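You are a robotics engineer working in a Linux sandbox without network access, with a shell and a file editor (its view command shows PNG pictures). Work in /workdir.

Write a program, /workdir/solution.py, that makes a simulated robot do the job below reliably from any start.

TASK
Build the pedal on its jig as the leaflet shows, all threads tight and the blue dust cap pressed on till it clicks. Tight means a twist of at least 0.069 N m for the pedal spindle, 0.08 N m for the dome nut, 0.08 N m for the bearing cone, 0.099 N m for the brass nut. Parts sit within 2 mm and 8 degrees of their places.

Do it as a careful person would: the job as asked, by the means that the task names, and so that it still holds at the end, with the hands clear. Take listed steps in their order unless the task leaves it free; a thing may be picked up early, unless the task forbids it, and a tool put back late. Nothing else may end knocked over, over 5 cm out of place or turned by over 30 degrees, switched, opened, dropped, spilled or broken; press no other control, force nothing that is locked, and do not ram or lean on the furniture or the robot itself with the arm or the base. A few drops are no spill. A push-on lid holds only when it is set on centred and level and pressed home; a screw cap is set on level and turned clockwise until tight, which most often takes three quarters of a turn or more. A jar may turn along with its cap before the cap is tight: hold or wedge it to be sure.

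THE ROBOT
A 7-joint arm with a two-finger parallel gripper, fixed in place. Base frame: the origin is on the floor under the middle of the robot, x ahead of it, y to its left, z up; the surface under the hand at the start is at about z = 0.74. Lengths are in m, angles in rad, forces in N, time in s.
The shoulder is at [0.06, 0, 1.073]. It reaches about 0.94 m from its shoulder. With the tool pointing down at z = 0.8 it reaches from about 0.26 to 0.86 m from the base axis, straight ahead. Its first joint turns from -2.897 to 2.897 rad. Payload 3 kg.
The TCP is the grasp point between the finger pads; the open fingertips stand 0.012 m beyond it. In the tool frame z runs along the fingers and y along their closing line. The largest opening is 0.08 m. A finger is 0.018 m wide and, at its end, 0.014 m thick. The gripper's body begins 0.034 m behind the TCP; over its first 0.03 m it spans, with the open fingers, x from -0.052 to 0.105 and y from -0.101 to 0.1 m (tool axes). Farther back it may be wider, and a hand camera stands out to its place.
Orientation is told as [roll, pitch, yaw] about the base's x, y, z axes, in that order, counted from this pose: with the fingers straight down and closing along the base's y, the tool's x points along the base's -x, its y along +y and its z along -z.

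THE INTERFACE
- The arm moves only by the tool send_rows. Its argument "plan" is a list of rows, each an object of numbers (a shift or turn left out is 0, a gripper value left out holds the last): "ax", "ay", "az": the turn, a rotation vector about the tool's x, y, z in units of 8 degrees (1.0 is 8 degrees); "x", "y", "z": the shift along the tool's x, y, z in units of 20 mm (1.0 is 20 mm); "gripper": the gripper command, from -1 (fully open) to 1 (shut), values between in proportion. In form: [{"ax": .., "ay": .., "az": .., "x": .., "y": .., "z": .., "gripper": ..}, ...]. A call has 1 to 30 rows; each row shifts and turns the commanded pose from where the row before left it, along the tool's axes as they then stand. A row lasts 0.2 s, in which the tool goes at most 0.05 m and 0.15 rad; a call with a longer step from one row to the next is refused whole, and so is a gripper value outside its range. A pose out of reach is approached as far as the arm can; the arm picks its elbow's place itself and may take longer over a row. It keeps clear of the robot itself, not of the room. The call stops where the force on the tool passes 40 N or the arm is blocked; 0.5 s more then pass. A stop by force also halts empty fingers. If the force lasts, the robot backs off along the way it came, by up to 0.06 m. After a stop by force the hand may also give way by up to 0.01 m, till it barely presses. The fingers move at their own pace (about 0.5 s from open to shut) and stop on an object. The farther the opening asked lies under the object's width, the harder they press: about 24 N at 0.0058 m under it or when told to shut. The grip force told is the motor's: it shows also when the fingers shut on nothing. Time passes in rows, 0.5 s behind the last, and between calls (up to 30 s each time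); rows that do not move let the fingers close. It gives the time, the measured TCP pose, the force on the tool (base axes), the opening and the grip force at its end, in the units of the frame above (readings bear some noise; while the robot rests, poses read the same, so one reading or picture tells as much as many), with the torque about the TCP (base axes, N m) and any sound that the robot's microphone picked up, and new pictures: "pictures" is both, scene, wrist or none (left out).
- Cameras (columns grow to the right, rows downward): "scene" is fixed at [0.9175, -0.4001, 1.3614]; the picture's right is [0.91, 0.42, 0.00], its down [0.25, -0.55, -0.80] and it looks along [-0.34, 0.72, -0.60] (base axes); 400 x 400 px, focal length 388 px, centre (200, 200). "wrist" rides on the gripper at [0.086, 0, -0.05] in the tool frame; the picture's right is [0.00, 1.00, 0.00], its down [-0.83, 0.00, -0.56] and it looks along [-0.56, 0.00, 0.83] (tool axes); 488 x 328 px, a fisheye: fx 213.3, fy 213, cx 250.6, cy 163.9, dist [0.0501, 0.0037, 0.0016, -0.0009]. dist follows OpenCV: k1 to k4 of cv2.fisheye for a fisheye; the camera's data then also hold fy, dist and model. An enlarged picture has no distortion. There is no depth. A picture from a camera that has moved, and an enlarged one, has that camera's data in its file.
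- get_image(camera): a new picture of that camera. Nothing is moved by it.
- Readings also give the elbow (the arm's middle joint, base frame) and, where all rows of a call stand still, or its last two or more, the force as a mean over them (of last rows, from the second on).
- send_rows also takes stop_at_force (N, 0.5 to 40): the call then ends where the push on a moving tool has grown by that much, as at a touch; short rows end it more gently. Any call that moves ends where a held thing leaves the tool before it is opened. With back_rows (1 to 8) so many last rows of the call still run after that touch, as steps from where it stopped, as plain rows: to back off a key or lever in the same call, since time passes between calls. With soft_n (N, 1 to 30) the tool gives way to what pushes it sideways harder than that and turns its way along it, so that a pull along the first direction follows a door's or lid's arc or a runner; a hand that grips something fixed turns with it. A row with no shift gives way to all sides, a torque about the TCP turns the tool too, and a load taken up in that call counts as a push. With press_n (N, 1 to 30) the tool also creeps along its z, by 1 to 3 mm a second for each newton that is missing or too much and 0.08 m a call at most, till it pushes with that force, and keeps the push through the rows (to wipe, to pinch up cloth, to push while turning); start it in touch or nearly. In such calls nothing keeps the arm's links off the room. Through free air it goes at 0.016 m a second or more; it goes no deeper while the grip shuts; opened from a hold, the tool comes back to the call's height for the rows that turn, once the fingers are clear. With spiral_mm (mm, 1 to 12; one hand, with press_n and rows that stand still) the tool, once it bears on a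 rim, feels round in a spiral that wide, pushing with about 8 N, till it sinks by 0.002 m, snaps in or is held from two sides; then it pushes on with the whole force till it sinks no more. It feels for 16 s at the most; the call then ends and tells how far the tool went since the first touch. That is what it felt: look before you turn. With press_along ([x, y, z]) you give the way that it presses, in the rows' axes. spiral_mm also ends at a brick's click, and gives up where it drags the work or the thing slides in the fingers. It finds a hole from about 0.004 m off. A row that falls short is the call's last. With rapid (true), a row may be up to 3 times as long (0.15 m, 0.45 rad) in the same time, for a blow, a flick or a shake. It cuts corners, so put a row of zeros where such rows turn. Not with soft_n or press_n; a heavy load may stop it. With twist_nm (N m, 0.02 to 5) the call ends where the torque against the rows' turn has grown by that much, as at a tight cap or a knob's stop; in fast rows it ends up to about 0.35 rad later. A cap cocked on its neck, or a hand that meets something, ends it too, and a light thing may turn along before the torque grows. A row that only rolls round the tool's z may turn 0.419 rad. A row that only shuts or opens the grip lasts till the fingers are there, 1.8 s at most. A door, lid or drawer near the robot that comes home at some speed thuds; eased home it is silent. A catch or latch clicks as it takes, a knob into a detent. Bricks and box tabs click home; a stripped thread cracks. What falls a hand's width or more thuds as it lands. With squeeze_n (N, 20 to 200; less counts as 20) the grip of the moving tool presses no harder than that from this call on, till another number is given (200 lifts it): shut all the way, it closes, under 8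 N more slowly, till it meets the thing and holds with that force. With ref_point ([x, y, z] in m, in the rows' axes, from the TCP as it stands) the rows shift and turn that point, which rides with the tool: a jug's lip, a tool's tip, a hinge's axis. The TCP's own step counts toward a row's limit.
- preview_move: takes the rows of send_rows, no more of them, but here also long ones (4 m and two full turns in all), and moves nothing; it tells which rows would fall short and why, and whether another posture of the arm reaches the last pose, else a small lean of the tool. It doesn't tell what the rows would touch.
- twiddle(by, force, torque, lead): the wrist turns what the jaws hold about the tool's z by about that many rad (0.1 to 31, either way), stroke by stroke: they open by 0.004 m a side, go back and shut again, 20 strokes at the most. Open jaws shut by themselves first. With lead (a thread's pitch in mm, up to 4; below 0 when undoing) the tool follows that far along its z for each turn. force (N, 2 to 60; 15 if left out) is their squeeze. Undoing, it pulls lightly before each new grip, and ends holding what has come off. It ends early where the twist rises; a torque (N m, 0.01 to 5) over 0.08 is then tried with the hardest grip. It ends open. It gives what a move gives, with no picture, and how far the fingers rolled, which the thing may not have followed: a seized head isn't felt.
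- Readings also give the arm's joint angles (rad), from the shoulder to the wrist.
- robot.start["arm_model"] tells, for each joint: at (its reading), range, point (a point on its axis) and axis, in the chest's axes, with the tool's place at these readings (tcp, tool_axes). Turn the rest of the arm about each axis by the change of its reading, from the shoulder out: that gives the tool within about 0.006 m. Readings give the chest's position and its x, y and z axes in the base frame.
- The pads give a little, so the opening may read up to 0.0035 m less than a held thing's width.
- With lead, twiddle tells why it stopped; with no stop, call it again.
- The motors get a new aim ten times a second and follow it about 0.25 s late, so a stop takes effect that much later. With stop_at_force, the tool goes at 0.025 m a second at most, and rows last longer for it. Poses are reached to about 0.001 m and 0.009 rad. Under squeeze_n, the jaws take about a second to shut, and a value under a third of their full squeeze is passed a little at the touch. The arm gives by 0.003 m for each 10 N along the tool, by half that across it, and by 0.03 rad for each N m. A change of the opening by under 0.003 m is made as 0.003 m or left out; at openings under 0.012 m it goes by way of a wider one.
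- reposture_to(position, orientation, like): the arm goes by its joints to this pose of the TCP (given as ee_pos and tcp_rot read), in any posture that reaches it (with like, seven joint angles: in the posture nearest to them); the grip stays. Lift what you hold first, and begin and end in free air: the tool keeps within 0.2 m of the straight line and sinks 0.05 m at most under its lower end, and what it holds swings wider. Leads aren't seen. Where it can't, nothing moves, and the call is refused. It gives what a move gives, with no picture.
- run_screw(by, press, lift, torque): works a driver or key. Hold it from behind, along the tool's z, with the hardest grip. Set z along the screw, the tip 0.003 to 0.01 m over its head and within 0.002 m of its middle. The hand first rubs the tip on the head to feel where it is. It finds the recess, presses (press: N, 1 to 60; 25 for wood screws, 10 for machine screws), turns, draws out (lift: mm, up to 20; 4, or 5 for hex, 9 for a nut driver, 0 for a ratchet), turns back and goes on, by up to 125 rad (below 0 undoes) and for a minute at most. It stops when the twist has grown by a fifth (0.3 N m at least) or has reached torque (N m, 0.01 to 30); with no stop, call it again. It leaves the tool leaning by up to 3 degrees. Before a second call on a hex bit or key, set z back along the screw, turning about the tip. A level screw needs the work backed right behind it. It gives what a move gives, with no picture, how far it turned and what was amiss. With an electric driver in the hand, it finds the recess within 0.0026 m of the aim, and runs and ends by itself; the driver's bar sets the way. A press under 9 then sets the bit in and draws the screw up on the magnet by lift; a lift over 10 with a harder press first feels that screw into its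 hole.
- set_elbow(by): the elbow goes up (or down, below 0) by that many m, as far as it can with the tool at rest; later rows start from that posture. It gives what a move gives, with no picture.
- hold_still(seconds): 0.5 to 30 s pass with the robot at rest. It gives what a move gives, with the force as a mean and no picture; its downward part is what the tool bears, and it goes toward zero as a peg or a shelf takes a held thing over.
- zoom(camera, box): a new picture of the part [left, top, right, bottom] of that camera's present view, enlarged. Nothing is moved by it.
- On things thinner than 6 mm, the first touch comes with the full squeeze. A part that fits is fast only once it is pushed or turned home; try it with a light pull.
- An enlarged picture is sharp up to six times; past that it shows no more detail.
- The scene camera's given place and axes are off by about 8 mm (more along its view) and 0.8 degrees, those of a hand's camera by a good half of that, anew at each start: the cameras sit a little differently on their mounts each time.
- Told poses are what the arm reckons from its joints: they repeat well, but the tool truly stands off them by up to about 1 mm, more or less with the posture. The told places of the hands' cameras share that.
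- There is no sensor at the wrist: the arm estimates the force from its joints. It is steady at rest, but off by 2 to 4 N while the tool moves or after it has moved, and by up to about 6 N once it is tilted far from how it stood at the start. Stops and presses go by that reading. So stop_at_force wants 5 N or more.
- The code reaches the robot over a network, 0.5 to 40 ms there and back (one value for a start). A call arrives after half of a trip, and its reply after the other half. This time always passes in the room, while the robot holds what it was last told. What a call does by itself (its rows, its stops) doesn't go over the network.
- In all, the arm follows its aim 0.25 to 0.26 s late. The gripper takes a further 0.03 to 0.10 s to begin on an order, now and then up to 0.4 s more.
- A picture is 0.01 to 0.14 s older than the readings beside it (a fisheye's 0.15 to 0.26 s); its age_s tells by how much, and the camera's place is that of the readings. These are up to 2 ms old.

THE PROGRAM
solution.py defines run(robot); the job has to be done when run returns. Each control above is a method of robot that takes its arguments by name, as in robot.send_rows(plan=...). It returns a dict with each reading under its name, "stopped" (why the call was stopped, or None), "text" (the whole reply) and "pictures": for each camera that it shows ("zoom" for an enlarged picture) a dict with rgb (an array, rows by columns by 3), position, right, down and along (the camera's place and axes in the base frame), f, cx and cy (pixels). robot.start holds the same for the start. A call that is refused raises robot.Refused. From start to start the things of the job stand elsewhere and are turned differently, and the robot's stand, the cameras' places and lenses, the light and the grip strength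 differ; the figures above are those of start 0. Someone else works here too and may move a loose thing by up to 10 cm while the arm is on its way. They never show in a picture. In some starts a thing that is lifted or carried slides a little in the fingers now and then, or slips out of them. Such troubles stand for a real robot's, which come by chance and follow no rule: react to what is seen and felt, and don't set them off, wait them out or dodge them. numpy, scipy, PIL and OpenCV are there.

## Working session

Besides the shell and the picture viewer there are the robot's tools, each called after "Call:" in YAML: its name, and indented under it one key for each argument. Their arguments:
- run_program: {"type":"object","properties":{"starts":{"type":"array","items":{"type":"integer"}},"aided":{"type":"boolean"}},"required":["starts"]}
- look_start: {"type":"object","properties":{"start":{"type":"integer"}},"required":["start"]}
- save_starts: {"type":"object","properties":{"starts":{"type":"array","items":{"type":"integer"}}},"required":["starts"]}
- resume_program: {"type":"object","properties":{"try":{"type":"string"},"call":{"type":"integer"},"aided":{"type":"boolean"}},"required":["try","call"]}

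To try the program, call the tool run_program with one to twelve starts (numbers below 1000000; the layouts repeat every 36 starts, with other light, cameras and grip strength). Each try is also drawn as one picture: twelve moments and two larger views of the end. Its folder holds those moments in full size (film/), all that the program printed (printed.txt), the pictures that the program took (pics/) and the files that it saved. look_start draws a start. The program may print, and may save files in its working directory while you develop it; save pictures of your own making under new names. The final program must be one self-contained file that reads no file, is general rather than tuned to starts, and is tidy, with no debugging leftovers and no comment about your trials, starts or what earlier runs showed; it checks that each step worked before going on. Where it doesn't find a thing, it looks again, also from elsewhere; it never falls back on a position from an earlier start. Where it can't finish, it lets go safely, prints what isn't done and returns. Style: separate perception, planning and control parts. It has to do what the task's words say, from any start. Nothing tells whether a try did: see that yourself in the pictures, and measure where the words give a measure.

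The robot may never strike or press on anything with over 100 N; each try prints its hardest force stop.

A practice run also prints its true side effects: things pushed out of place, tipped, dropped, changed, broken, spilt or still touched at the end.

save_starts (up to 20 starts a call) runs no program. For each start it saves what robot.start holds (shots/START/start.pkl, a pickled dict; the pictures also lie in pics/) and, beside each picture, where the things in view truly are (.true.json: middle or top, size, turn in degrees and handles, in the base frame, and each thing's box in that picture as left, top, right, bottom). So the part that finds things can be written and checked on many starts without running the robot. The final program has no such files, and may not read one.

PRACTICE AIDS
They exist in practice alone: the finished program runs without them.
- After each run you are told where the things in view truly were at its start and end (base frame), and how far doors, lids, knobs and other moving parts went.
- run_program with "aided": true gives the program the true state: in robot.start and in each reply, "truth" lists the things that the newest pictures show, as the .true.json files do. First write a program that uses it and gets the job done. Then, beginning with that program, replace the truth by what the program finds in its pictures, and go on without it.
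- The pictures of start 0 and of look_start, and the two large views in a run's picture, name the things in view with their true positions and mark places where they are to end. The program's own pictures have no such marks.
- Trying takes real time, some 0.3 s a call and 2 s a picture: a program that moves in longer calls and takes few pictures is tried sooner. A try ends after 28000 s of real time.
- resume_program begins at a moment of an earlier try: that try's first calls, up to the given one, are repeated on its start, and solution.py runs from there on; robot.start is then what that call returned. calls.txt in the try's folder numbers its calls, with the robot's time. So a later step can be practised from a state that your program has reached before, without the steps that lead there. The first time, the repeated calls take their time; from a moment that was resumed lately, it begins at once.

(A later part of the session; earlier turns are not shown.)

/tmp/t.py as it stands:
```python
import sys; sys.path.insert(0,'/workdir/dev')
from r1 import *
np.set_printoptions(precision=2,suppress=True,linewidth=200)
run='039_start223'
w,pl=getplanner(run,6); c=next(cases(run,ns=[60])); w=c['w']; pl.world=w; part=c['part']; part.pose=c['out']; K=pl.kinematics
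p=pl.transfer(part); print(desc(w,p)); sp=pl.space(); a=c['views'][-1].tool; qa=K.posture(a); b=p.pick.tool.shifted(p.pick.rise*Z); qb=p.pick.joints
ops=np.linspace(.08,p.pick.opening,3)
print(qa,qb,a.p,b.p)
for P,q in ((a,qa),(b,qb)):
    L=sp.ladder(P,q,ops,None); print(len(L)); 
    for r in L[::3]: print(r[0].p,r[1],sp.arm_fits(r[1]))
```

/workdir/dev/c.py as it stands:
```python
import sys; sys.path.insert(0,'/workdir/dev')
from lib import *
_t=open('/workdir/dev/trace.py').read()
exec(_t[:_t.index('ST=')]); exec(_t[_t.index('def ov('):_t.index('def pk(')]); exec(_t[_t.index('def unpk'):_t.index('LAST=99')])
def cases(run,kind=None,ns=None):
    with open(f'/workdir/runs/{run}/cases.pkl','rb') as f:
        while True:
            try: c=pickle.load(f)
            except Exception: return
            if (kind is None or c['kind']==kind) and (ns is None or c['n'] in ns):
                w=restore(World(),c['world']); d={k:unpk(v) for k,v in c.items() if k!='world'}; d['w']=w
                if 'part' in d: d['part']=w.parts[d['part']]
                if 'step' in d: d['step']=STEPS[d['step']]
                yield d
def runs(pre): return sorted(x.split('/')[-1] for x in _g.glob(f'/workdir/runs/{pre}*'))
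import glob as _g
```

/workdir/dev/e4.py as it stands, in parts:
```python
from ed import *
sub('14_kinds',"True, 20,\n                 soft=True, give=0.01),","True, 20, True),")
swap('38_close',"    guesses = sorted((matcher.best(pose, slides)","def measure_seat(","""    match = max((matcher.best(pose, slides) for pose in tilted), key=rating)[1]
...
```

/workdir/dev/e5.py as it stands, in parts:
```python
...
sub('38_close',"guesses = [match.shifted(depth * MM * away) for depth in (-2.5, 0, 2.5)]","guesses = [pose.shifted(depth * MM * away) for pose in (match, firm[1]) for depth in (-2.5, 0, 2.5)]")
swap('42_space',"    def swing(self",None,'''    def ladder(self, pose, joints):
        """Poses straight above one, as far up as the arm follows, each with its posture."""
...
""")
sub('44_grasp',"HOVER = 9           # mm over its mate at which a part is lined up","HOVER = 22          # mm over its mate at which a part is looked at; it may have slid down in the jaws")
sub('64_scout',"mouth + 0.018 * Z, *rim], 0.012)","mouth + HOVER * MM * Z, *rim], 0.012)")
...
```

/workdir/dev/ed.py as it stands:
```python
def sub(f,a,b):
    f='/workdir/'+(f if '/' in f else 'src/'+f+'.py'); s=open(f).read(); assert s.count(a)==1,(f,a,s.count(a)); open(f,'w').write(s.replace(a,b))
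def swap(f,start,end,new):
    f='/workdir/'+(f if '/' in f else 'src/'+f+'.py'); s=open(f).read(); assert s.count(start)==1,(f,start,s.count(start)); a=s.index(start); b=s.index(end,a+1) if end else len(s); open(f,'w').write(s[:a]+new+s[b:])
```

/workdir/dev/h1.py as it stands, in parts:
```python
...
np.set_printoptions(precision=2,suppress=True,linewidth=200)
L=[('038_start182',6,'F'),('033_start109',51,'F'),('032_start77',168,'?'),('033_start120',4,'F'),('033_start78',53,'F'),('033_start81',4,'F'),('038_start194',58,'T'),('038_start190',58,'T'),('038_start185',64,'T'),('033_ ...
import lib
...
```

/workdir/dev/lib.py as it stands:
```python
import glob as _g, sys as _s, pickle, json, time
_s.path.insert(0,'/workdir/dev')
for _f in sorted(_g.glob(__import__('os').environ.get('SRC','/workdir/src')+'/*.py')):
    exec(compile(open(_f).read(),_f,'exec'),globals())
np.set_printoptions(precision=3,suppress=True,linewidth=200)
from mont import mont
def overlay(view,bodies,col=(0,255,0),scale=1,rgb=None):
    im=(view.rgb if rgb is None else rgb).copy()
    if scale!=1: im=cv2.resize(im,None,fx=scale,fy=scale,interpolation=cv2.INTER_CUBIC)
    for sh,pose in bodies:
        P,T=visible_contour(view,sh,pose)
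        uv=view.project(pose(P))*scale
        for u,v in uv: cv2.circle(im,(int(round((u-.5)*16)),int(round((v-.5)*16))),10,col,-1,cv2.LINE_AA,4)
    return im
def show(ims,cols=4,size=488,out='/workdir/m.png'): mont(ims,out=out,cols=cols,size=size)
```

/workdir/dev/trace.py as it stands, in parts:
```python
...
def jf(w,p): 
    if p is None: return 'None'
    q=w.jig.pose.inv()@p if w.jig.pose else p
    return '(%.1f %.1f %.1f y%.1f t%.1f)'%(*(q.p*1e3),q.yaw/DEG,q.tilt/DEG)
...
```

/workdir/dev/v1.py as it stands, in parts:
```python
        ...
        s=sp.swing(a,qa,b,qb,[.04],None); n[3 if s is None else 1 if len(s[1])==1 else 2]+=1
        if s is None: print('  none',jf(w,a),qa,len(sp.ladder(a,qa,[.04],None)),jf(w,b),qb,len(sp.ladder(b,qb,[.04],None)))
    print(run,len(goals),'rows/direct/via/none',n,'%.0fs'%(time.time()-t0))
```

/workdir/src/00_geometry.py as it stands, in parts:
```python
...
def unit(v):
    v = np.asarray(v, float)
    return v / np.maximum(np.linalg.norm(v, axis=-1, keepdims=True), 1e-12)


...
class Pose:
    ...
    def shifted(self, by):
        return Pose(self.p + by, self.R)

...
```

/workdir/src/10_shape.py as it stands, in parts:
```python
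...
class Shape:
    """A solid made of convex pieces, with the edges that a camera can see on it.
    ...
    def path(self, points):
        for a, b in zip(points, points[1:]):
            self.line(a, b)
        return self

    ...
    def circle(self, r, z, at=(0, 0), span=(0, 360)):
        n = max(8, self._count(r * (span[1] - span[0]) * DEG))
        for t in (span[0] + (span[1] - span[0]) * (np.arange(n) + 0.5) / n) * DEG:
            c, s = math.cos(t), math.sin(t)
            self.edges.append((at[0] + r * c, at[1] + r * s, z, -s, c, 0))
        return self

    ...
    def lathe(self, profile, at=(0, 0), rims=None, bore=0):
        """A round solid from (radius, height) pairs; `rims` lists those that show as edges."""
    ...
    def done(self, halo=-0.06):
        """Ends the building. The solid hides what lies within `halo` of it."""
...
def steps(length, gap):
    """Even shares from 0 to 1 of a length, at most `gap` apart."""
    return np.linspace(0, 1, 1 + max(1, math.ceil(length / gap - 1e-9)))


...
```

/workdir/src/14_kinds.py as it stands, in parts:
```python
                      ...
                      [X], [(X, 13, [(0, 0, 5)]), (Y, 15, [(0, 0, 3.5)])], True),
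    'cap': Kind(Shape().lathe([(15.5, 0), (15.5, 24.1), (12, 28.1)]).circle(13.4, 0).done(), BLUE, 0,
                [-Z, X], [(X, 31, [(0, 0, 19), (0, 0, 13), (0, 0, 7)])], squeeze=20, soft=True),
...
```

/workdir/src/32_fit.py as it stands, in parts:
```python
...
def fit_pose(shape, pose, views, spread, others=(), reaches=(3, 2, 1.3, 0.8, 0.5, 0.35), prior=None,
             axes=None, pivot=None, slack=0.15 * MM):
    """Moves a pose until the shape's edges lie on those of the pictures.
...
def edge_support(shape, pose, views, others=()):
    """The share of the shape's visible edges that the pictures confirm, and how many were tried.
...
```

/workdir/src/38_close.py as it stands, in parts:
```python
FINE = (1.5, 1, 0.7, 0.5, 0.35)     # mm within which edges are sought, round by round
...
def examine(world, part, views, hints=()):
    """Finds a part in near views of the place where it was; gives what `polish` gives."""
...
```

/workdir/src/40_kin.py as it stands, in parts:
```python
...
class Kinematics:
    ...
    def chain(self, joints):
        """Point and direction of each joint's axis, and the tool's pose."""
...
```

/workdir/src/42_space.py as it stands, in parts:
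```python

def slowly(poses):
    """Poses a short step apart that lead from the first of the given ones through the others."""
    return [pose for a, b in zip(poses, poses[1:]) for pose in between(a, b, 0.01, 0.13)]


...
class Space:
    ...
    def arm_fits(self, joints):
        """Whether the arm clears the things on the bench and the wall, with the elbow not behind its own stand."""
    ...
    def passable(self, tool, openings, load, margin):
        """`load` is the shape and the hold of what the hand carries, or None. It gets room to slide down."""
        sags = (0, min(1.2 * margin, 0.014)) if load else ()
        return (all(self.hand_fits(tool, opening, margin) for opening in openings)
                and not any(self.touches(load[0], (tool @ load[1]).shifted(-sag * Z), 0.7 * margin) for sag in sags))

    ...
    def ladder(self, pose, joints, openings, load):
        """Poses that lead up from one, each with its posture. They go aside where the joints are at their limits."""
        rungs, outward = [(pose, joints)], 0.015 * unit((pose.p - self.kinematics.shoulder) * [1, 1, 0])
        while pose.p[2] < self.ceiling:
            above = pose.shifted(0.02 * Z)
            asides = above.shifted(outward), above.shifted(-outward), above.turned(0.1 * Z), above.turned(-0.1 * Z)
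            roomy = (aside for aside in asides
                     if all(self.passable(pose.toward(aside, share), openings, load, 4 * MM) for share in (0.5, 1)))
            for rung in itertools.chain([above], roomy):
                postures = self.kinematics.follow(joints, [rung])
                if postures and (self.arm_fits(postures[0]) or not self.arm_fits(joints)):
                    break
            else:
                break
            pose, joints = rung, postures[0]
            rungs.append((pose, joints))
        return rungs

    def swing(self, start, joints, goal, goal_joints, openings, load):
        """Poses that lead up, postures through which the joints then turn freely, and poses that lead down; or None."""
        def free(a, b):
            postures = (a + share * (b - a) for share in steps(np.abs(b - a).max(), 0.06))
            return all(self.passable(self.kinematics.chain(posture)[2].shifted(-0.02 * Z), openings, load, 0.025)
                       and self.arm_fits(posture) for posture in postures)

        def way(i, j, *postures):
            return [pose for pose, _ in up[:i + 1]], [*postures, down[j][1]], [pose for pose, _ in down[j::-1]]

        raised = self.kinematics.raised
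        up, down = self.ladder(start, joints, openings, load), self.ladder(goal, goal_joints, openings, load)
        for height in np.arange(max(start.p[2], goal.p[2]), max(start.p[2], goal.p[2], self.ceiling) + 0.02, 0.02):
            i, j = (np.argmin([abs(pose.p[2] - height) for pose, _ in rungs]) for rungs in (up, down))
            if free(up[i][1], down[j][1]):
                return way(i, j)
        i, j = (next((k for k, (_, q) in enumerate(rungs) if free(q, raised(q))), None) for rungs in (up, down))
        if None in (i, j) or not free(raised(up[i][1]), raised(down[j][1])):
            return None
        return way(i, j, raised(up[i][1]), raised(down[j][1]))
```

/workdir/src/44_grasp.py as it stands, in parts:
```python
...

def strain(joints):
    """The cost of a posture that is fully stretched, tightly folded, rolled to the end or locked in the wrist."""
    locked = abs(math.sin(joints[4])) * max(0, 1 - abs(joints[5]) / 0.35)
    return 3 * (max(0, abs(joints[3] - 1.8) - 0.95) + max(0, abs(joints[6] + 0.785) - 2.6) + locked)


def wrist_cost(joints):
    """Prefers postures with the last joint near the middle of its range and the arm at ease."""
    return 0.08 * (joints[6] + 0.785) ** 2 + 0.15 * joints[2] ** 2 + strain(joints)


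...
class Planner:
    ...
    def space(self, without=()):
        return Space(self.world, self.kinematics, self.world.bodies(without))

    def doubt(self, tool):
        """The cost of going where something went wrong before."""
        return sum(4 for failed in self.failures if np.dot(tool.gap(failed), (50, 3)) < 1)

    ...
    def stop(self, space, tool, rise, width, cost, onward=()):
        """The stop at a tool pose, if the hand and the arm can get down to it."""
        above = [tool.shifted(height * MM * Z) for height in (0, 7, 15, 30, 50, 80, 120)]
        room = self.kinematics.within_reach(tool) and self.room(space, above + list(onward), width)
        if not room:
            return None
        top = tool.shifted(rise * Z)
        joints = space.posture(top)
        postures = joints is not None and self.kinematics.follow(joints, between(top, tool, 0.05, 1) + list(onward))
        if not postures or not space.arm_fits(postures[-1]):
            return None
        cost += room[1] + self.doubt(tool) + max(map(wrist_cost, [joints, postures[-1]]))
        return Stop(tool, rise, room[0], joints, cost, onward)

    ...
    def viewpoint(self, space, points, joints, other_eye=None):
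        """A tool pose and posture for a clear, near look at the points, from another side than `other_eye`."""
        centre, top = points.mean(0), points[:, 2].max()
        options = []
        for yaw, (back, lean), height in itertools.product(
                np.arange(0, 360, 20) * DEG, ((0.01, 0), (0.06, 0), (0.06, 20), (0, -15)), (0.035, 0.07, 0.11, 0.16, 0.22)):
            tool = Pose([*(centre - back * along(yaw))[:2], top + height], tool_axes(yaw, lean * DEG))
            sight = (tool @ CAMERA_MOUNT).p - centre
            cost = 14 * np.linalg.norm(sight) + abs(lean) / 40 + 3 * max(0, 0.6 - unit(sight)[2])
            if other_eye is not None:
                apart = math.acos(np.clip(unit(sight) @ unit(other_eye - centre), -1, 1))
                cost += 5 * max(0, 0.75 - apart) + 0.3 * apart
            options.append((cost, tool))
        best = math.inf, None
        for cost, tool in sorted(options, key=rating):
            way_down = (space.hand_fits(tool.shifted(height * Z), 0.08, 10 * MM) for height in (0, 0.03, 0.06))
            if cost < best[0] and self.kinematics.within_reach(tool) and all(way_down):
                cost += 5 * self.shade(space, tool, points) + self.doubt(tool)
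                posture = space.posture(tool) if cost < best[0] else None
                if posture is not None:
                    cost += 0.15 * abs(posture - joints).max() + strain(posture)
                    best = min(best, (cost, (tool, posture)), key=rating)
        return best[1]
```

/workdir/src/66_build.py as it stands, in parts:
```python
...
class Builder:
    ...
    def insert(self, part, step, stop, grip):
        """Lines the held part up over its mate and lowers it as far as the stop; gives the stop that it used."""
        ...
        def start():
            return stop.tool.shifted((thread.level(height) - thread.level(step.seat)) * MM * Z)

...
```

```bash
cd /workdir/dev; python - <<'EOF'
from ed import *
swap('42_space','    def swing(',None,'''    def free(self, a, b, openings, load):
        """Whether the joints can turn evenly from one posture to another with room to spare."""
        postures = (a + share * (b - a) for share in steps(np.abs(b - a).max(), 0.06))
        return all(self.passable(self.kinematics.chain(posture)[2].shifted(-0.02 * Z), openings, load, 0.025)
                   and self.arm_fits(posture) for posture in postures)

    def exit(self, rungs, openings, load):
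        """The number of a ladder's first rung from which the arm can be raised freely, or None."""
        return next((i for i, (_, joints) in enumerate(rungs)
                     if self.free(joints, self.kinematics.raised(joints), openings, load)), None)

    def traps(self, pose, joints):
        """Whether a posture is so strained that the arm could not be raised from it."""
        return strain(joints) > 0 and self.exit(self.ladder(pose, joints, [0.04], None), [0.04], None) is None

    def swing(self, start, joints, goal, goal_joints, openings, load):
        """Poses that lead up, postures through which the joints then turn freely, and poses that lead down; or None."""
        def way(i, j, *postures):
            return [pose for pose, _ in up[:i + 1]], [*postures, down[j][1]], [pose for pose, _ in down[j::-1]]

        up, down = (list(self.ladder(*end, openings, load)) for end in ((start, joints), (goal, goal_joints)))
        for height in np.arange(max(start.p[2], goal.p[2]), max(start.p[2], goal.p[2], self.ceiling) + 0.02, 0.02):
            i, j = (np.argmin([abs(pose.p[2] - height) for pose, _ in rungs]) for rungs in (up, down))
            if self.free(up[i][1], down[j][1], openings, load):
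                return way(i, j)
        i, j = self.exit(up, openings, load), self.exit(down, openings, load)
        raised = None not in (i, j) and [self.kinematics.raised(rung[1]) for rung in (up[i], down[j])]
        return way(i, j, *raised) if raised and self.free(*raised, openings, load) else None
''')
swap('42_space','        rungs, outward = ','            above = pose','''        outward = 0.015 * unit((pose.p - self.kinematics.shoulder) * [1, 1, 0])
        yield pose, joints
        while pose.p[2] < self.ceiling:
''')
sub('42_space','''            else:
                break
            pose, joints = rung, postures[0]
            rungs.append((pose, joints))
        return rungs
''','''            else:
                return
            pose, joints = rung, postures[0]
            yield pose, joints
''')
f='/workdir/src/44_grasp.py'; s=open(f).read(); a=s.index('def strain'); b=s.index('def wrist_cost'); st=s[a:b]; open(f,'w').write(s[:a]+s[b:])
sub('42_space','def slowly(poses):',st.replace("+ locked)","+ locked)")+'def slowly(poses):')
swap('42_space','def strain','def slowly','''def strain(joints):
    """The cost of a posture that is fully stretched, tightly folded, rolled far or locked in the wrist."""
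    excess = np.maximum(np.abs(joints[[3, 4, 6]] - [1.8, 0, -0.785]) - [0.95, 1.6, 2.6], 0).sum()
    return 3 * (excess + abs(math.sin(joints[4])) * max(0, 1 - abs(joints[5]) / 0.35))


''')
sub('44_grasp',"if not postures or not space.arm_fits(postures[-1]):","if not postures or not space.arm_fits(postures[-1]) or space.traps(top, joints):")
sub('44_grasp',"room[1] + self.doubt(tool) + max","room[1] + max(self.doubt(tool), self.doubt(top)) + max")
sub('44_grasp','''                if posture is not None:
                    cost += 0.15''','''                if posture is not None and not space.traps(tool, posture):
                    cost += 0.15''')
sub('dev/v1.py',"len(sp.ladder(a,qa,[.04],None)),jf(w,b),qb,len(sp.ladder(b,qb,[.04],None))","sp.traps(a,qa),jf(w,b),qb,sp.traps(b,qb)")
EOF
sed -i 's/L=sp.ladder(P,q,ops,None)/L=list(sp.ladder(P,q,ops,None))/' /tmp/t.py; echo "s=sp.swing(a,qa,b,qb,ops,None); print(s and [len(x) for x in s])" >> /tmp/t.py; time python /tmp/t.py; python v1.py 039_start223 039_start234;  sed -n '/== STEP 16/,$p' ../runs/039_start224/log.txt | cut -c1-150
```

```text
NONE
039_start223 48 rows/direct/via/none [50, 20, 0, 0] 4s
039_start234 63 rows/direct/via/none [58, 12, 0, 0] 5s
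1939 1029 == STEP 16 cap real 2796 cpu 268
1945 1032  look #137 cap s0.70 FREE (-54.8 -122.2 4.3 y44.4 t0.2) moved 3.6 0.5s
1953 1035  look #138 cap s0.69 FREE (-54.5 -121.8 4.4 y44.4 t0.1) moved 3.7 0.9s
1953 1035  plan fitting cap c0.9 w31 pad[0 4] pick f120 l0 o41 > f29 l0 z140 o41 0.8s
1957 1038  conf #139 s0.72 alone 0.77/171 FREE (-54.6 -121.8 4.5 y-150.0 t0.0) d [0.  0.1 0. ]
1959 1040  align 2 [-0.1  0.1 -0.5] 0.1deg
1965 1044  took o30.3/31.0 F21 off [-0.6  0.   1.3]
1971 1048  hold #140 s0.80 d [-0.15  0.01 -0.34] [ 0.  -0.1 -0. ] o30.3
1971 1048  seat #141 s0.00 (-0.0 -0.0 163.3 y0.0 t0.0) was (-0.0 -0.0 163.3 y0.0 t0.0)
1977 1053  align 5 [0.4 0.2 1. ] 0.3deg
1979 1054   * send_rows z189.7 F [0.4, -0.4, -0.3] o30.0 stopped in row 5: TOUCH
1979 1054  lower short 25.7 [0.4, -0.4, -0.3] [ 0.37  0.65  0.04  1.48 -0.03  1.    0.68]
1981 1059  hold #142 s0.77 d [-0.42  0.01 -1.26] [-0.1  1.  -0. ] o30.0
1981 1059  seat #143 s0.00 (-0.0 -0.0 163.3 y0.0 t0.0) was (-0.0 -0.0 163.3 y0.0 t0.0)
1985 1061  align 2 [ 0.2 -0.3  0.9] 0.2deg
1986 1062   * send_rows z189.7 F [-0.9, -0.3, -0.1] o30.0 stopped in row 5: TOUCH
1986 1062  lower short 27.0 [-0.9, -0.3, -0.1] [ 0.38  0.65  0.04  1.5  -0.04  0.99  0.68]
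1989 1067  hold #144 s0.72 d [ 0.08 -0.05 -0.44] [0.1 1.1 0. ] o30.0
1989 1067  seat #145 s0.00 (-0.0 -0.0 163.3 y0.0 t0.0) was (-0.0 -0.0 163.3 y0.0 t0.0)
1992 1069  align 2 [ 0.3 -0.5  0.9] 0.2deg
1994 1070   * send_rows z189.5 F [-2.9, -0.2, -2.2] o30.0 stopped in row 5: TOUCH
1994 1070  lower short 27.3 [-2.9, -0.2, -2.2] [ 0.38  0.64  0.03  1.51 -0.05  0.96  0.69]
1996 1075  hold #146 s0.70 d [ 0.14  0.02 -0.27] [ 0.2  0.1 -0. ] o30.0
1996 1075  seat #147 s0.00 (-0.0 -0.0 163.3 y0.0 t0.0) was (-0.0 -0.0 163.3 y0.0 t0.0)
2000 1077  align 2 [ 0.4 -0.3  1.2] 0.2deg
2001 1078   * send_rows z189.3 F [-1.3, -0.5, -0.8] o30.0 stopped in row 5: TOUCH
2001 1078  lower short 27.3 [-1.3, -0.5, -0.8] [ 0.38  0.64  0.03  1.52 -0.05  0.95  0.7 ]
2004 1083  hold #148 s0.71 d [ 0.1  -0.01 -0.29] [0.  1.4 0. ] o30.0
2004 1083  seat #149 s0.00 (-0.0 -0.0 163.3 y0.0 t0.0) was (-0.0 -0.0 163.3 y0.0 t0.0)
2007 1085  align 2 [0.6 0.2 1. ] 0.4deg
2009 1086   * send_rows z188.8 F [0.4, 0.0, -1.4] o30.0 stopped in row 5: TOUCH
2009 1086  lower short 27.1 [0.4, 0.0, -1.4] [ 0.39  0.63  0.02  1.54 -0.06  0.92  0.71]
2012 1091  hold #150 s0.70 d [ 0.04  0.01 -0.41] [-0.2  1.5  0. ] o30.0
2012 1091  seat #151 s0.00 (-0.0 -0.0 163.3 y0.0 t0.0) was (-0.0 -0.0 163.3 y0.0 t0.0)
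2015 1093  align 2 [ 0.  -0.5 -0.3] 0.2deg
2016 1094   * send_rows z187.3 F [-1.1, -0.8, -1.5] o30.0 stopped in row 5: TOUCH
2016 1094  lower short 26.0 [-1.1, -0.8, -1.5] [ 0.4   0.62  0.01  1.57 -0.08  0.89  0.72]
2019 1099  hold #152 s0.71 d [-0.46  0.   -1.07] [-0.   0.9  0. ] o30.0
2019 1099  seat #153 s0.00 (-0.0 -0.0 163.3 y0.0 t0.0) was (-0.0 -0.0 163.3 y0.0 t0.0)
2023 1101  align 2 [0.2 0.2 0.8] 0.2deg
2024 1102   * send_rows z187.3 F [0.0, -0.1, -0.4] o30.0 stopped in row 5: TOUCH
2024 1102  lower short 27.2 [0.0, -0.1, -0.4] [ 0.41  0.62  0.01  1.57 -0.09  0.87  0.73]
2027 1107  hold #154 s0.69 d [ 0.06  0.02 -0.16] [-0.1  0.1  0. ] o30.0
2027 1107  seat #155 s0.00 (-0.0 -0.0 163.3 y0.0 t0.0) was (-0.0 -0.0 163.3 y0.0 t0.0)
2030 1109  align 2 [ 0.2 -0.3  1.3] 0.3deg
2032 1110   * send_rows z187.6 F [-0.4, -0.7, -1.4] o30.0 stopped in row 5: TOUCH
2032 1110  lower short 27.6 [-0.4, -0.7, -1.4] [ 0.41  0.61  0.    1.59 -0.09  0.86  0.73]
2033 1111 TROUBLE the cap does not go onto its place o30.0 F20.4
2039 1114  hold #156 s0.60 d [ 0.03 -0.07 -0.1 ] [-0.5  0.6  0. ] o30.0
2043 1119  align 5 [-0.2 -0.5 -0.5] 0.2deg
2046 1120   * send_rows z23.6 F [-0.2, -1.1, -0.7] o30.0 stopped in row 9: TOUCH
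2046 1120  lower short 3.3 [-0.2, -1.1, -0.7] [ 0.15  0.63  0.14  2.1  -0.12  0.32 -0.47]
2046 1120  release (0.8 -139.5 3.8 y-177.1 t0.7)
2048 1122 == STEP 16 cap real 3002 cpu 281
2051 1125  look #157 cap s0.75 flat (1.0 -140.0 28.2 y-135.2 t179.9) moved 0.7 0.5s
2051 1125  plan fitting cap NONE 0.1s
2055 1128  look #158 cap s0.75 flat (1.5 -140.1 28.2 y-135.1 t179.9) moved 0.5 0.5s
2055 1128  plan transfer cap c23.4 w31 pad[0 8] pick f59 l25 o41 > f-177 l-55 z20 o41 0.9s
2061 1131  conf #159 s0.80 alone 0.78/209 flat (1.3 -140.1 28.5 y150.0 t179.9) d [-0.1  0.2  0.3]
2064 1135  align 4 [ 0.2  0.6 -0.2] 0.4deg
2070 1139  took o30.3/31.0 F22 off [-0.   0.   0.3]
2081 1143  hold #160 s0.97 d [-0.19 -0.01 -0.21] [ 0.3 -0.1 -0.1] o30.3
2085 1148  align 5 [-0.3 -0.2 -0.6] 0.3deg
2088 1149  release (-13.1 -141.0 19.9 y-87.4 t100.0)
2094 1154  look #161 cap s0.63 flat (4.3 -131.5 15.6 y117.3 t90.3) moved 13.3 0.4s
2094 1154  plan transfer cap c6.2 w31 pad[0 4] pick f-177 l-50 o41 > f62 l30 z3 o41 0.2s
2099 1157  conf #162 s0.66 alone 0.67/138 flat (4.4 -131.5 15.5 y-87.5 t90.3) d [ 0.  -0.1 -0.1]
2102 1161  align 4 [ 0.1  0.2 -0.1] 0.3deg
2109 1165  took o30.0/31.0 F21 off [0.1 0.  0.2]
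2111 1166   * send_rows z155.1 F [-2.4, 0.0, -3.0] o26.3 heard: thud | stopped in row 11: the held thing left the tool; the commanded pose is now the 
2111 1166 TROUBLE the cap slipped out of the jaws o26.3 F0.0
2112 1167 == STEP 16 cap real 3063 cpu 287
2121 1173  line #163 cap s0.08 (-0.0 -0.1 139.1 y0.4 t0.1) exp 139.5 0.7s
2125 1176  line #164 cap s0.08 (-0.0 -0.0 139.5 y-0.0 t0.0) exp 139.5 0.9s
2138 1199 survey #165 1.6s cap (-28.1 -127.5 15.2 y-21.6 t91.1)
2147 1202  look #166 cap s0.91 flat (-28.4 -128.4 15.5 y158.7 t89.9) moved 0.9 0.5s
2147 1202  plan fitting cap NONE 0.1s
2150 1205  look #167 cap s0.91 flat (-28.4 -128.4 15.4 y146.1 t89.9) moved 0.1 0.5s
2150 1205  plan transfer cap c6.1 w31 pad[0 8] pick f159 l30 o41 > f-177 l-55 z2 o41 0.7s
2159 1210  conf #168 s0.88 alone 0.81/175 flat (-28.5 -128.4 15.6 y-110.8 t90.0) d [-0.1  0.1  0.1]
2161 1212  align 2 [ 0.3 -0.4  0. ] 0.0deg
2167 1216  took o30.0/31.0 F21 off [0.  0.  0.3]
2176 1222  hold #169 s0.99 d [-0.04 -0.   -0.03] [0. 0. 0.] o30.0
2179 1224  align 2 [ 0.2 -0.3 -0.3] 0.0deg
2181 1225  release (-0.7 -139.7 2.2 y-87.2 t5.1)
2192 1231  look #170 cap s0.91 flat (-1.4 -139.7 -0.1 y44.9 t0.1) moved 2.0 0.4s
2199 1234  look #171 cap s0.91 flat (-1.4 -140.0 -0.1 y44.9 t0.1) moved 0.2 0.3s
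2199 1234  plan fitting cap c0.9 w31 pad[0 4] pick f105 l0 o41 > f29 l0 z140 o41 0.7s
2205 1237  conf #172 s0.93 alone 0.87/171 flat (-1.5 -139.8 -0.3 y-165.0 t0.1) d [ 0.1  0.1 -0.2]
2207 1239  align 2 [-0.3 -0.1  0.2] 0.3deg
2213 1243  took o30.7/31.0 F21 off [ 0.5  0.  -0.1]
2219 1247  hold #173 s0.93 d [-0.33 -0.03 -0.3 ] [0.1 0.2 0. ] o30.7
2219 1247  seat #174 s0.00 (-0.0 -0.0 163.3 y0.0 t0.0) was (-0.0 -0.0 163.3 y0.0 t0.0)
2221 1249  align 2 [0.1 0.3 0.6] 0.2deg
2225 1250  release (0.1 0.4 140.6 y119.8 t0.0)
2234 1258  line #175 cap s0.77 (0.1 0.2 140.4 y-0.1 t0.0) exp 140.6 0.9s
2239 1261  align 2 [0.3 0.3 0. ] 0.1deg
2244 1262   * send_rows z180.1 F [-6.1, -2.6, 20.1] o0.0 heard: snap
2244 1262  lower short 14.5 [-6.1, -2.6, 20.1] [ 0.23  0.68  0.22  1.48 -0.17  0.98 -1.08]
2252 1269  line #176 cap s0.83 (-0.0 0.1 139.3 y0.0 t0.1) exp 139.5 0.5s
2256 1271 END real 3204 cpu 306 rss 318Traceback (most recent call last):
  File "/tmp/t.py", line 6, in <module>
    p=pl.transfer(part); print(desc(w,p)); sp=pl.space(); a=c['views'][-1].tool; qa=K.posture(a); b=p.pick.tool.shifted(p.pick.rise*Z); qb=p.pick.joints
                                                                                                    ^^^^^^
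AttributeError: 'NoneType' object has no attribute 'pick'

real	0m11.890s
user	0m12.094s
sys	0m0.072s
```

```bash
cd /workdir/dev; sed -n 100,150p ../src/34_search.py; grep -h "survey" ../runs/039_start224/log.txt | grep -o "cap ([^)]*)"; python mont.py 2 400 ../runs/039_start224/o138* ../runs/039_start224/o158* ; cat mont.py
```

```text
def attitudes(kind, ups=None):
    return list(kind.orientations(1.7 * search_step(kind) / kind.shape.radius, ups))


def resting_poses(kind, eye, sight, world):
    """The ways in which the thing can rest with its middle on a line of sight."""
    shape, poses = kind.shape, []
    point = eye + sight * (world.level + 0.012 - eye[2]) / sight[2]
    floors = world.floor(point + 0.6 * shape.radius * lattice(1, 1, 0))
    for R, floor in itertools.product(attitudes(kind), {round(floor, 2): floor for floor in floors}.values()):
        height = floor - ((shape.hull - shape.centre) @ R[2]).min()
        poses.append(Pose(eye + sight * (height - eye[2]) / sight[2] - R @ shape.centre, R))
    return poses


def search(kind, views, guesses, span, others=(), level=False):
    """Looks for a thing within `span` of some guessed poses. Gives the likeness and the best pose."""
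    shape, step = kind.shape, search_step(kind)
    middles = np.array([guess(shape.centre) for guess in guesses])
    matcher = Matcher(kind, views, middles.mean(0), span + np.ptp(middles, axis=0).max() / 2, step,
                      [] if shape.radius > 0.03 else others)
    shifts = step * lattice(*[math.ceil(span / step)] * 2, 0)
    found = sorted((matcher.best(guess, shifts) for guess in guesses), key=lambda item: -item[0])
    distinct = found[:1]
    for score, pose in found:
        if score > 0.75 * found[0][0] and not any(alike(kind, pose, other, 0.35) for _, other in distinct):
            distinct.append((score, pose))
            if len(distinct) == (2 if level else 5):
                break
    results = []
    for score, pose in distinct:
        _, pose = matcher.climb(score, pose, 1.7 * step / shape.radius, level)
        parts = crops(views, kind, pose)
        spread = (4, 4, 0.1, 0.05, 0.05, 5) if level else (4, 4, 4, 6, 6, 8)
        pose = fit_pose(shape, pose, parts, spread, others, np.array([1.2, 0.9, 0.6, 0.4]) * step / MM + 0.3)
        score, count = likeness(kind, pose, parts, others)
        results.append(((score - 0.25) * count ** 0.5 * (1 + 0.05 * pose.R[2, 2]), score, pose))
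    return max(results, key=rating)[1:]


def alike(kind, a, b, angle):
    """Whether two poses show the thing in about the same place and attitude."""
    if np.linalg.norm(a(kind.shape.centre) - b(kind.shape.centre)) > angle * kind.shape.radius + 2 * MM:
        return False
    if not kind.period:
        cosine = a.R[:, 2] @ b.R[:, 2]
        return (abs(cosine) if kind.reversible else cosine) > math.cos(angle)
    return min((a @ twin).gap(b)[1] for twin in kind.twins) < angle

cap (69.2 -100.1 29.1 y-135.1 t178.0)
cap (68.3 -99.8 28.7 y-135.0 t178.2)
cap (-28.1 -127.5 15.2 y-21.6 t91.1)
import sys,glob
from PIL import Image, ImageDraw
def mont(files,out='/workdir/m.png',cols=4,size=488):
    n=len(files); cols=min(cols,n); rows=(n+cols-1)//cols
    ims=[Image.open(f).convert('RGB') if isinstance(f,str) else Image.fromarray(f) for f in files]
    h=max(int(size*i.height/i.width) for i in ims)
    W=Image.new('RGB',(cols*size,rows*h))
    for i,(im,f) in enumerate(zip(ims,files)):
        im=im.resize((size,int(size*im.height/im.width)),Image.LANCZOS)
        ImageDraw.Draw(im).text((3,3),f.split('/')[-1] if isinstance(f,str) else str(i),fill=(255,255,0))
        W.paste(im,((i%cols)*size,(i//cols)*h))
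    W.save(out)
if __name__=='__main__':
    cols,size=int(sys.argv[1]),int(sys.argv[2]); mont(sys.argv[3:],cols=cols,size=size)
```

View /workdir/m.png

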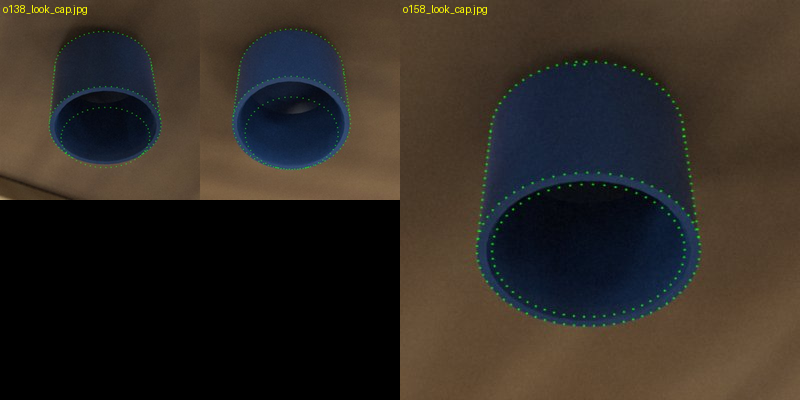

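```bash
cd /workdir/dev; sed -n '1,/== STEP 0/p' ../runs/039_start224/log.txt | cut -c1-150 | grep -A14 "look.* cap" | head -40; cat > /tmp/t2.py <<'EOF'
import sys; sys.path.insert(0,'/workdir/dev')
from c import *
C=[c for run in ('039_start224','039_start221','038_start186','038_start185','033_start80','033_start78') for c in cases(run,'examine') if c['part'].name=='cap' and c['out'].tilt>1]
for r in (13.4,13.7,13.9,14.1,14.3):
    sh=Shape().lathe([(15.5, 0), (15.5, 24.1), (12, 28.1)]).circle(r, 0).done()
    print(r,' '.join('%.2f'%edge_support(sh,fit_pose(sh,c['out'],c['views'],(2,2,2,5,5,8),[],FINE),c['views'])[0] for c in C))
EOF
python /tmp/t2.py
```

```text
 422 269  look #30 cap s0.71 flat (68.8 -100.1 28.3 y-135.1 t179.9) moved 0.5 0.6s
 422 269  plan transfer cap c24.2 w31 pad[0 8] pick f-15 l-35 o41 > f68 l30 z25 o41 21.2s
 450 272  conf #31 s0.78 alone 0.73/180 flat (68.8 -100.4 28.7 y75.0 t179.9) d [-0.2 -0.2  0.5]
 454 276  align 4 [-0.3 -0.1  0.1] 0.3deg
 461 280  took o30.7/31.0 F22 off [0.2 0.  0.4]
 469 284  hold #32 s0.79 d [ 0.02 -0.01  0.06] [ 0. -0.  0.] o30.7
 473 288  align 4 [ 0.3 -0.   0.7] 0.3deg
 475 289  release (-65.2 -151.9 24.4 y158.0 t114.9)
 486 296  look #33 cap s0.51 flat (-64.6 -113.2 15.5 y-152.5 t89.8) moved 18.8 0.8s
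 490 299  look #34 cap s0.50 flat (-65.0 -113.0 15.0 y-128.3 t90.0) moved 18.9 1.2s
 496 302  look #35 cap s0.64 flat (-56.3 -120.5 1.6 y44.4 t0.8) moved 20.1 2.4s
 496 302 awkward []
 496 302 == STEP 0 spindle real 740 cpu 118
13.4 0.78 0.60 0.53 0.78 0.78 0.65 0.93 0.93 0.91 0.76 0.82 0.70 0.95 0.93 0.78 0.76 0.96 0.82 0.79
13.7 0.86 0.60 0.53 0.86 0.86 0.64 0.93 0.93 0.91 0.83 0.87 0.75 0.95 0.93 0.84 0.86 0.96 0.88 0.83
13.9 0.94 0.60 0.53 0.93 0.94 0.65 0.93 0.93 0.91 0.86 0.92 0.80 0.95 0.93 0.87 0.94 0.96 0.92 0.86
14.1 0.95 0.60 0.53 0.95 0.97 0.64 0.93 0.93 0.91 0.88 0.94 0.80 0.95 0.93 0.90 0.96 0.96 0.93 0.89
14.3 0.90 0.60 0.53 0.90 0.93 0.66 0.93 0.93 0.91 0.89 0.92 0.70 0.95 0.93 0.89 0.91 0.96 0.91 0.90
```

```bash
cd /workdir/dev; python - <<'EOF'
from ed import *
sub('14_kinds',"circle(13.4, 0)","circle(14.05, 0)")
EOF
python mont.py 1 1100 ../runs/039_start224/o035* ; cat > /tmp/t2.py <<'EOF'
import sys; sys.path.insert(0,'/workdir/dev')
from c import *
for c in cases('039_start224',ns=[33,34,35,137,138]):
    r=examine(c['w'],c['part'],c['views']); print(c['n'],'%.2f'%r[0],jf(c['w'],r[1]),r[2])
EOF
python /tmp/t2.py; for s in 218 220 225 227; do grep -B7 -A7 "TROUBLE.*\(not found\|moved\)" ../runs/039_start$s/log.txt | cut -c1-190 | grep -v align; echo; done
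```

```text
33 0.53 (-64.6 -113.2 15.5 y106.6 t89.8) True
34 0.53 (-44.8 -131.0 16.8 y-37.0 t89.8) True
35 0.65 (-55.9 -120.7 2.2 y44.2 t0.6) True
137 0.88 (-54.8 -122.1 28.2 y-135.1 t179.8) True
138 0.91 (-54.5 -121.9 28.6 y-135.1 t180.0) True
 255 173  lower short 14.6 [-0.4, 2.2, 0.2] [ 0.14  0.84  0.22  1.47 -0.23  0.86 -0.4 ]
 262 177  hold #18 s0.98 d [ 0.29 -0.03  0.42] [0.5 0.3 0.1] o3.4
 276 190  release (-321.0 -139.6 0.4 y-134.0 t0.9)
 283 195  look #19 dome nut s0.33 FREE (10.5 -46.1 -0.2 y-56.7 t93.3) moved 10.6 0.5s
 291 198  look #20 dome nut s0.43 flat (5.3 -49.9 5.4 y140.7 t90.0) moved 12.8 1.2s
 299 201  look #21 dome nut s0.45 flat (4.7 -50.1 4.9 y138.8 t90.0) moved 13.4 1.4s
 299 201 TROUBLE the dome nut was not found o79.6 F0.1
 313 225 survey #22 3.7s rod plate (-324.2 32.9 0.4 y71.4 t0.2); cap (297.1 -118.5 9.6 y44.9 t0.9); reflector (-320.7 -139.4 1.2 y-135.2 t0.4); block (62.8 -175.9 0.0 y-25.6 t0.3); block (3.
 313 225 awkward ['dome nut']
 330 228  look #23 dome nut s0.85 flat (5.7 -43.4 5.6 y-82.4 t90.1) moved 1.4 0.5s
 330 228  plan transfer dome nut NONE 0.5s
 330 228  plan transfer dome nut NONE 0.1s
 330 228  plan transfer dome nut NONE 0.1s
 330 228  plan transfer dome nut NONE 0.1s
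--
1340 756   * twiddle z155.3 F [0.7, -0.7, 1.2] o18.2 fingers rolled: 1.344 | strokes: 4 | stopped: the twist at the wrist rose to the torque asked for
1349 763  seat #0 s0.86 (30.0 0.2 146.1 y-0.7 t0.0) was (30.2 -0.9 146.1 y-2.2 t0.0)
1349 763  line #102 dome nut s0.76 (30.2 -0.7 139.8 y-20.0 t0.2) exp 139.3 1.2s
1349 763 == STEP 11 dome nut real 1846 cpu 209
1357 766  look #103 dome nut s0.05 flat (-387.5 -187.4 5.4 y139.1 t90.0) moved 7.3 0.3s
1361 769  look #104 dome nut s0.05 flat (-388.0 -187.5 5.2 y131.4 t90.0) moved 7.8 0.9s
1366 772  look #105 dome nut s0.04 flat (-380.8 -183.5 -0.0 y85.8 t0.0) moved 0.2 1.4s
1366 772 TROUBLE the dome nut was not found o79.8 F0.0
1369 773 == STEP 11 dome nut real 1862 cpu 212
1377 779  seat #0 s0.70 (-29.8 1.1 146.1 y-0.9 t0.0) was (-30.0 0.9 146.1 y-0.7 t0.0)
1377 779  line #106 dome nut s0.21 (-31.8 1.7 140.8 y9.5 t0.0) exp 139.3 1.5s
1383 782  seat #0 s0.66 (-29.4 1.1 146.1 y-1.0 t0.0) was (-29.8 1.1 146.1 y-0.9 t0.0)
1383 782  line #107 dome nut s0.18 (-29.3 0.5 140.9 y40.9 t0.0) exp 139.3 2.2s
1400 805 survey #108 2.0s cap (297.5 -119.1 9.3 y44.9 t1.0); dome nut (-288.4 -159.2 0.5 y85.8 t8.8)
1411 808  look #109 dome nut s0.81 flat (-288.1 -159.8 0.0 y82.4 t0.1) moved 0.7 0.5s

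 170 115  hold #11 s0.99 d [0.05 0.01 0.08] [-0.4 -1.4  0. ] o3.4
 183 126  release (131.1 -17.8 9.5 y-179.4 t0.4)
 190 131  look #12 dome nut s0.10 flat (-31.3 69.4 5.5 y-60.7 t90.0) moved 4.6 0.4s
 198 134  look #13 dome nut s0.08 flat (-28.2 71.3 5.4 y-59.0 t90.1) moved 7.2 1.2s
 207 137  look #14 dome nut s0.12 flat (-27.6 71.6 5.1 y-59.3 t90.1) moved 7.9 1.9s
 207 137 TROUBLE the dome nut was not found o79.7 F0.0
 220 161 survey #15 3.5s rod plate (-70.1 29.6 8.5 y177.3 t4.3); cap (-35.8 86.2 -1.2 y45.0 t0.8); block (10.6 -177.3 -0.7 y-50.3 t0.1); block (22.3 -72.2 -0.6 y-113.7 t0.2); dome nut (-59.8
 220 161 awkward ['dome nut']
 241 164  look #16 dome nut s0.83 flat (7.8 70.6 5.6 y162.2 t90.0) moved 1.7 0.5s
 241 164  plan transfer dome nut NONE 0.6s
 241 164  plan transfer dome nut NONE 0.1s
 241 164  plan transfer dome nut NONE 0.1s
 241 164  plan transfer dome nut NONE 0.1s
--
1462 826 == STEP 12 cage real 2107 cpu 239
1472 834  line #107 cage s0.26 (1.2 0.6 140.2 y0.0 t0.1) exp 140.2 1.2s
1477 837  line #108 cage s0.28 (1.2 0.6 140.2 y-0.0 t0.1) exp 140.2 1.6s
1490 860 survey #109 0.9s cap (-36.2 85.9 -0.9 y45.1 t0.7)
1499 863  look #110 cage s0.12 flat (-157.4 -151.3 22.1 y-9.3 t0.0) moved 2.2 0.4s
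1503 866  look #111 cage s0.20 flat (-158.0 -150.7 21.0 y-9.3 t0.0) moved 2.2 1.2s
1507 869  look #112 cage s0.22 flat (-156.8 -153.7 22.4 y-9.6 t0.1) moved 4.6 1.8s
1507 869 TROUBLE the cage was not found o79.9 F0.1
1510 870 == STEP 12 cage real 2162 cpu 254
1519 876  line #113 cage s0.26 (1.4 0.6 140.2 y-0.0 t0.0) exp 140.2 1.1s
1524 879  line #114 cage s0.28 (1.4 0.4 140.2 y-0.0 t0.1) exp 140.2 2.1s
1537 902 survey #115 2.0s cage (-97.3 -90.6 0.2 y45.0 t2.3); cap (-35.9 85.4 -0.6 y45.0 t0.2)
1548 905  look #116 cage s0.78 flat (-96.8 -91.3 0.1 y45.2 t0.3) moved 0.8 0.3s
1548 905  plan fitting cage c4.0 w22 pad[ 0 10] pick f-179 l0 o32 > f149 l0 z147 o32 0.9s
1558 909  conf #117 s0.78 alone 0.76/146 flat (-96.8 -91.7 0.8 y-90.2 t0.4) d [-0.3 -0.3  0.8]

1534 819   * twiddle z169.4 F [0.1, 0.9, 1.2] o21.6 fingers rolled: 1.92 | strokes: 2
1559 821   * twiddle z172.0 F [-0.4, 0.7, 1.2] o21.4 fingers rolled: 1.1 | strokes: 4 | stopped: the twist at the wrist rose to the torque asked for
1566 828  line #115 brass nut s0.92 (0.1 -0.1 156.6 y-24.3 t0.0) exp 156.4 1.2s
1566 828 == STEP 16 cap real 2429 cpu 201
1574 831  look #116 cap s0.04 flat (308.8 -170.0 15.5 y83.5 t90.0) moved 4.3 0.4s
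1578 834  look #117 cap s0.06 flat (312.7 -129.3 15.6 y-1.8 t89.9) moved 13.1 1.3s
1583 837  look #118 cap s0.05 flat (312.6 -129.4 16.0 y-49.0 t90.0) moved 12.9 2.1s
1583 837 TROUBLE the cap was not found o80.0 F0.1
1586 838 == STEP 16 cap real 2446 cpu 206
1594 844  line #119 cap s0.08 (0.1 -0.1 138.7 y0.1 t0.0) exp 139.5 0.7s
1598 847  line #120 cap s0.08 (0.0 -0.1 138.8 y-0.2 t0.1) exp 139.5 1.2s
1612 870 survey #121 1.2s cap (299.8 -95.9 -0.7 y45.1 t1.3)
1624 873  look #122 cap s0.91 flat (298.9 -96.6 0.0 y44.9 t0.1) moved 1.0 0.4s
1624 873  plan fitting cap c0.9 w31 pad[0 4] pick f149 l0 o41 > f-180 l0 z139 o41 0.6s
1628 876  conf #123 s0.79 alone 0.71/169 flat (299.2 -96.4 -0.1 y-120.2 t0.1) d [ 0.3 -0.1 -0.1]

 871 491  release (-0.1 -0.4 137.2 y-179.9 t0.2)
 881 499  line #68 cup plate s0.75 (0.2 -0.5 137.2 y0.1 t0.2) exp 137.0 2.2s
 881 499 == STEP 10 dome nut real 1206 cpu 153
 887 502  look #69 dome nut s0.85 flat (-340.5 -100.6 0.0 y-101.5 t0.1) moved 0.3 0.5s
 887 502  plan fitting dome nut c0.6 w11 pad[0 8] pick f168 l0 o21 > f-124 l0 z145 o21 0.1s
 896 507  look #70 dome nut s0.48 flat (-340.7 -100.8 0.5 y-101.5 t0.2) moved 0.6 0.8s
 896 507 TROUBLE the dome nut has moved o21.0 F0.1
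 896 507  conf #71 s0.48 alone 0.00/177 flat (-340.7 -100.8 0.5 y-101.5 t0.2) d [-0.3 -0.   0.5]
 898 508 == STEP 10 dome nut real 1220 cpu 155
 901 511  look #72 dome nut s0.00 flat (-340.6 -100.6 -0.0 y-101.5 t0.0) moved 0.1 0.5s
 907 514  look #73 dome nut s0.00 flat (-340.6 -93.1 11.9 y-92.2 t180.0) moved 7.5 1.0s
 913 517  look #74 dome nut s0.00 flat (-340.6 -93.1 12.0 y-92.2 t180.0) moved 7.5 1.6s
 913 517 TROUBLE the dome nut was not found o79.6 F0.0
 916 518 == STEP 10 dome nut real 1237 cpu 158
 925 524  seat #0 s0.78 (30.4 -0.3 146.1 y0.1 t0.0) was (30.2 -0.4 146.1 y0.1 t0.0)
 925 524  line #75 dome nut s0.18 (30.1 -0.4 139.7 y7.9 t0.0) exp 139.3 1.4s
 930 527  seat #0 s0.76 (30.7 -0.3 146.1 y0.1 t0.0) was (30.4 -0.3 146.1 y0.1 t0.0)
 930 527  line #76 dome nut s0.18 (32.8 -0.5 140.3 y39.1 t0.1) exp 139.3 2.4s
 946 550 survey #77 2.4s cap (70.5 89.7 5.2 y47.6 t23.9); dome nut (-394.7 -52.9 -0.7 y84.3 t5.8); dome nut (83.8 -177.8 -0.4 y63.8 t0.4)
 958 553  look #78 dome nut s0.87 flat (-393.9 -53.0 0.0 y83.2 t0.1) moved 0.8 0.5s
```

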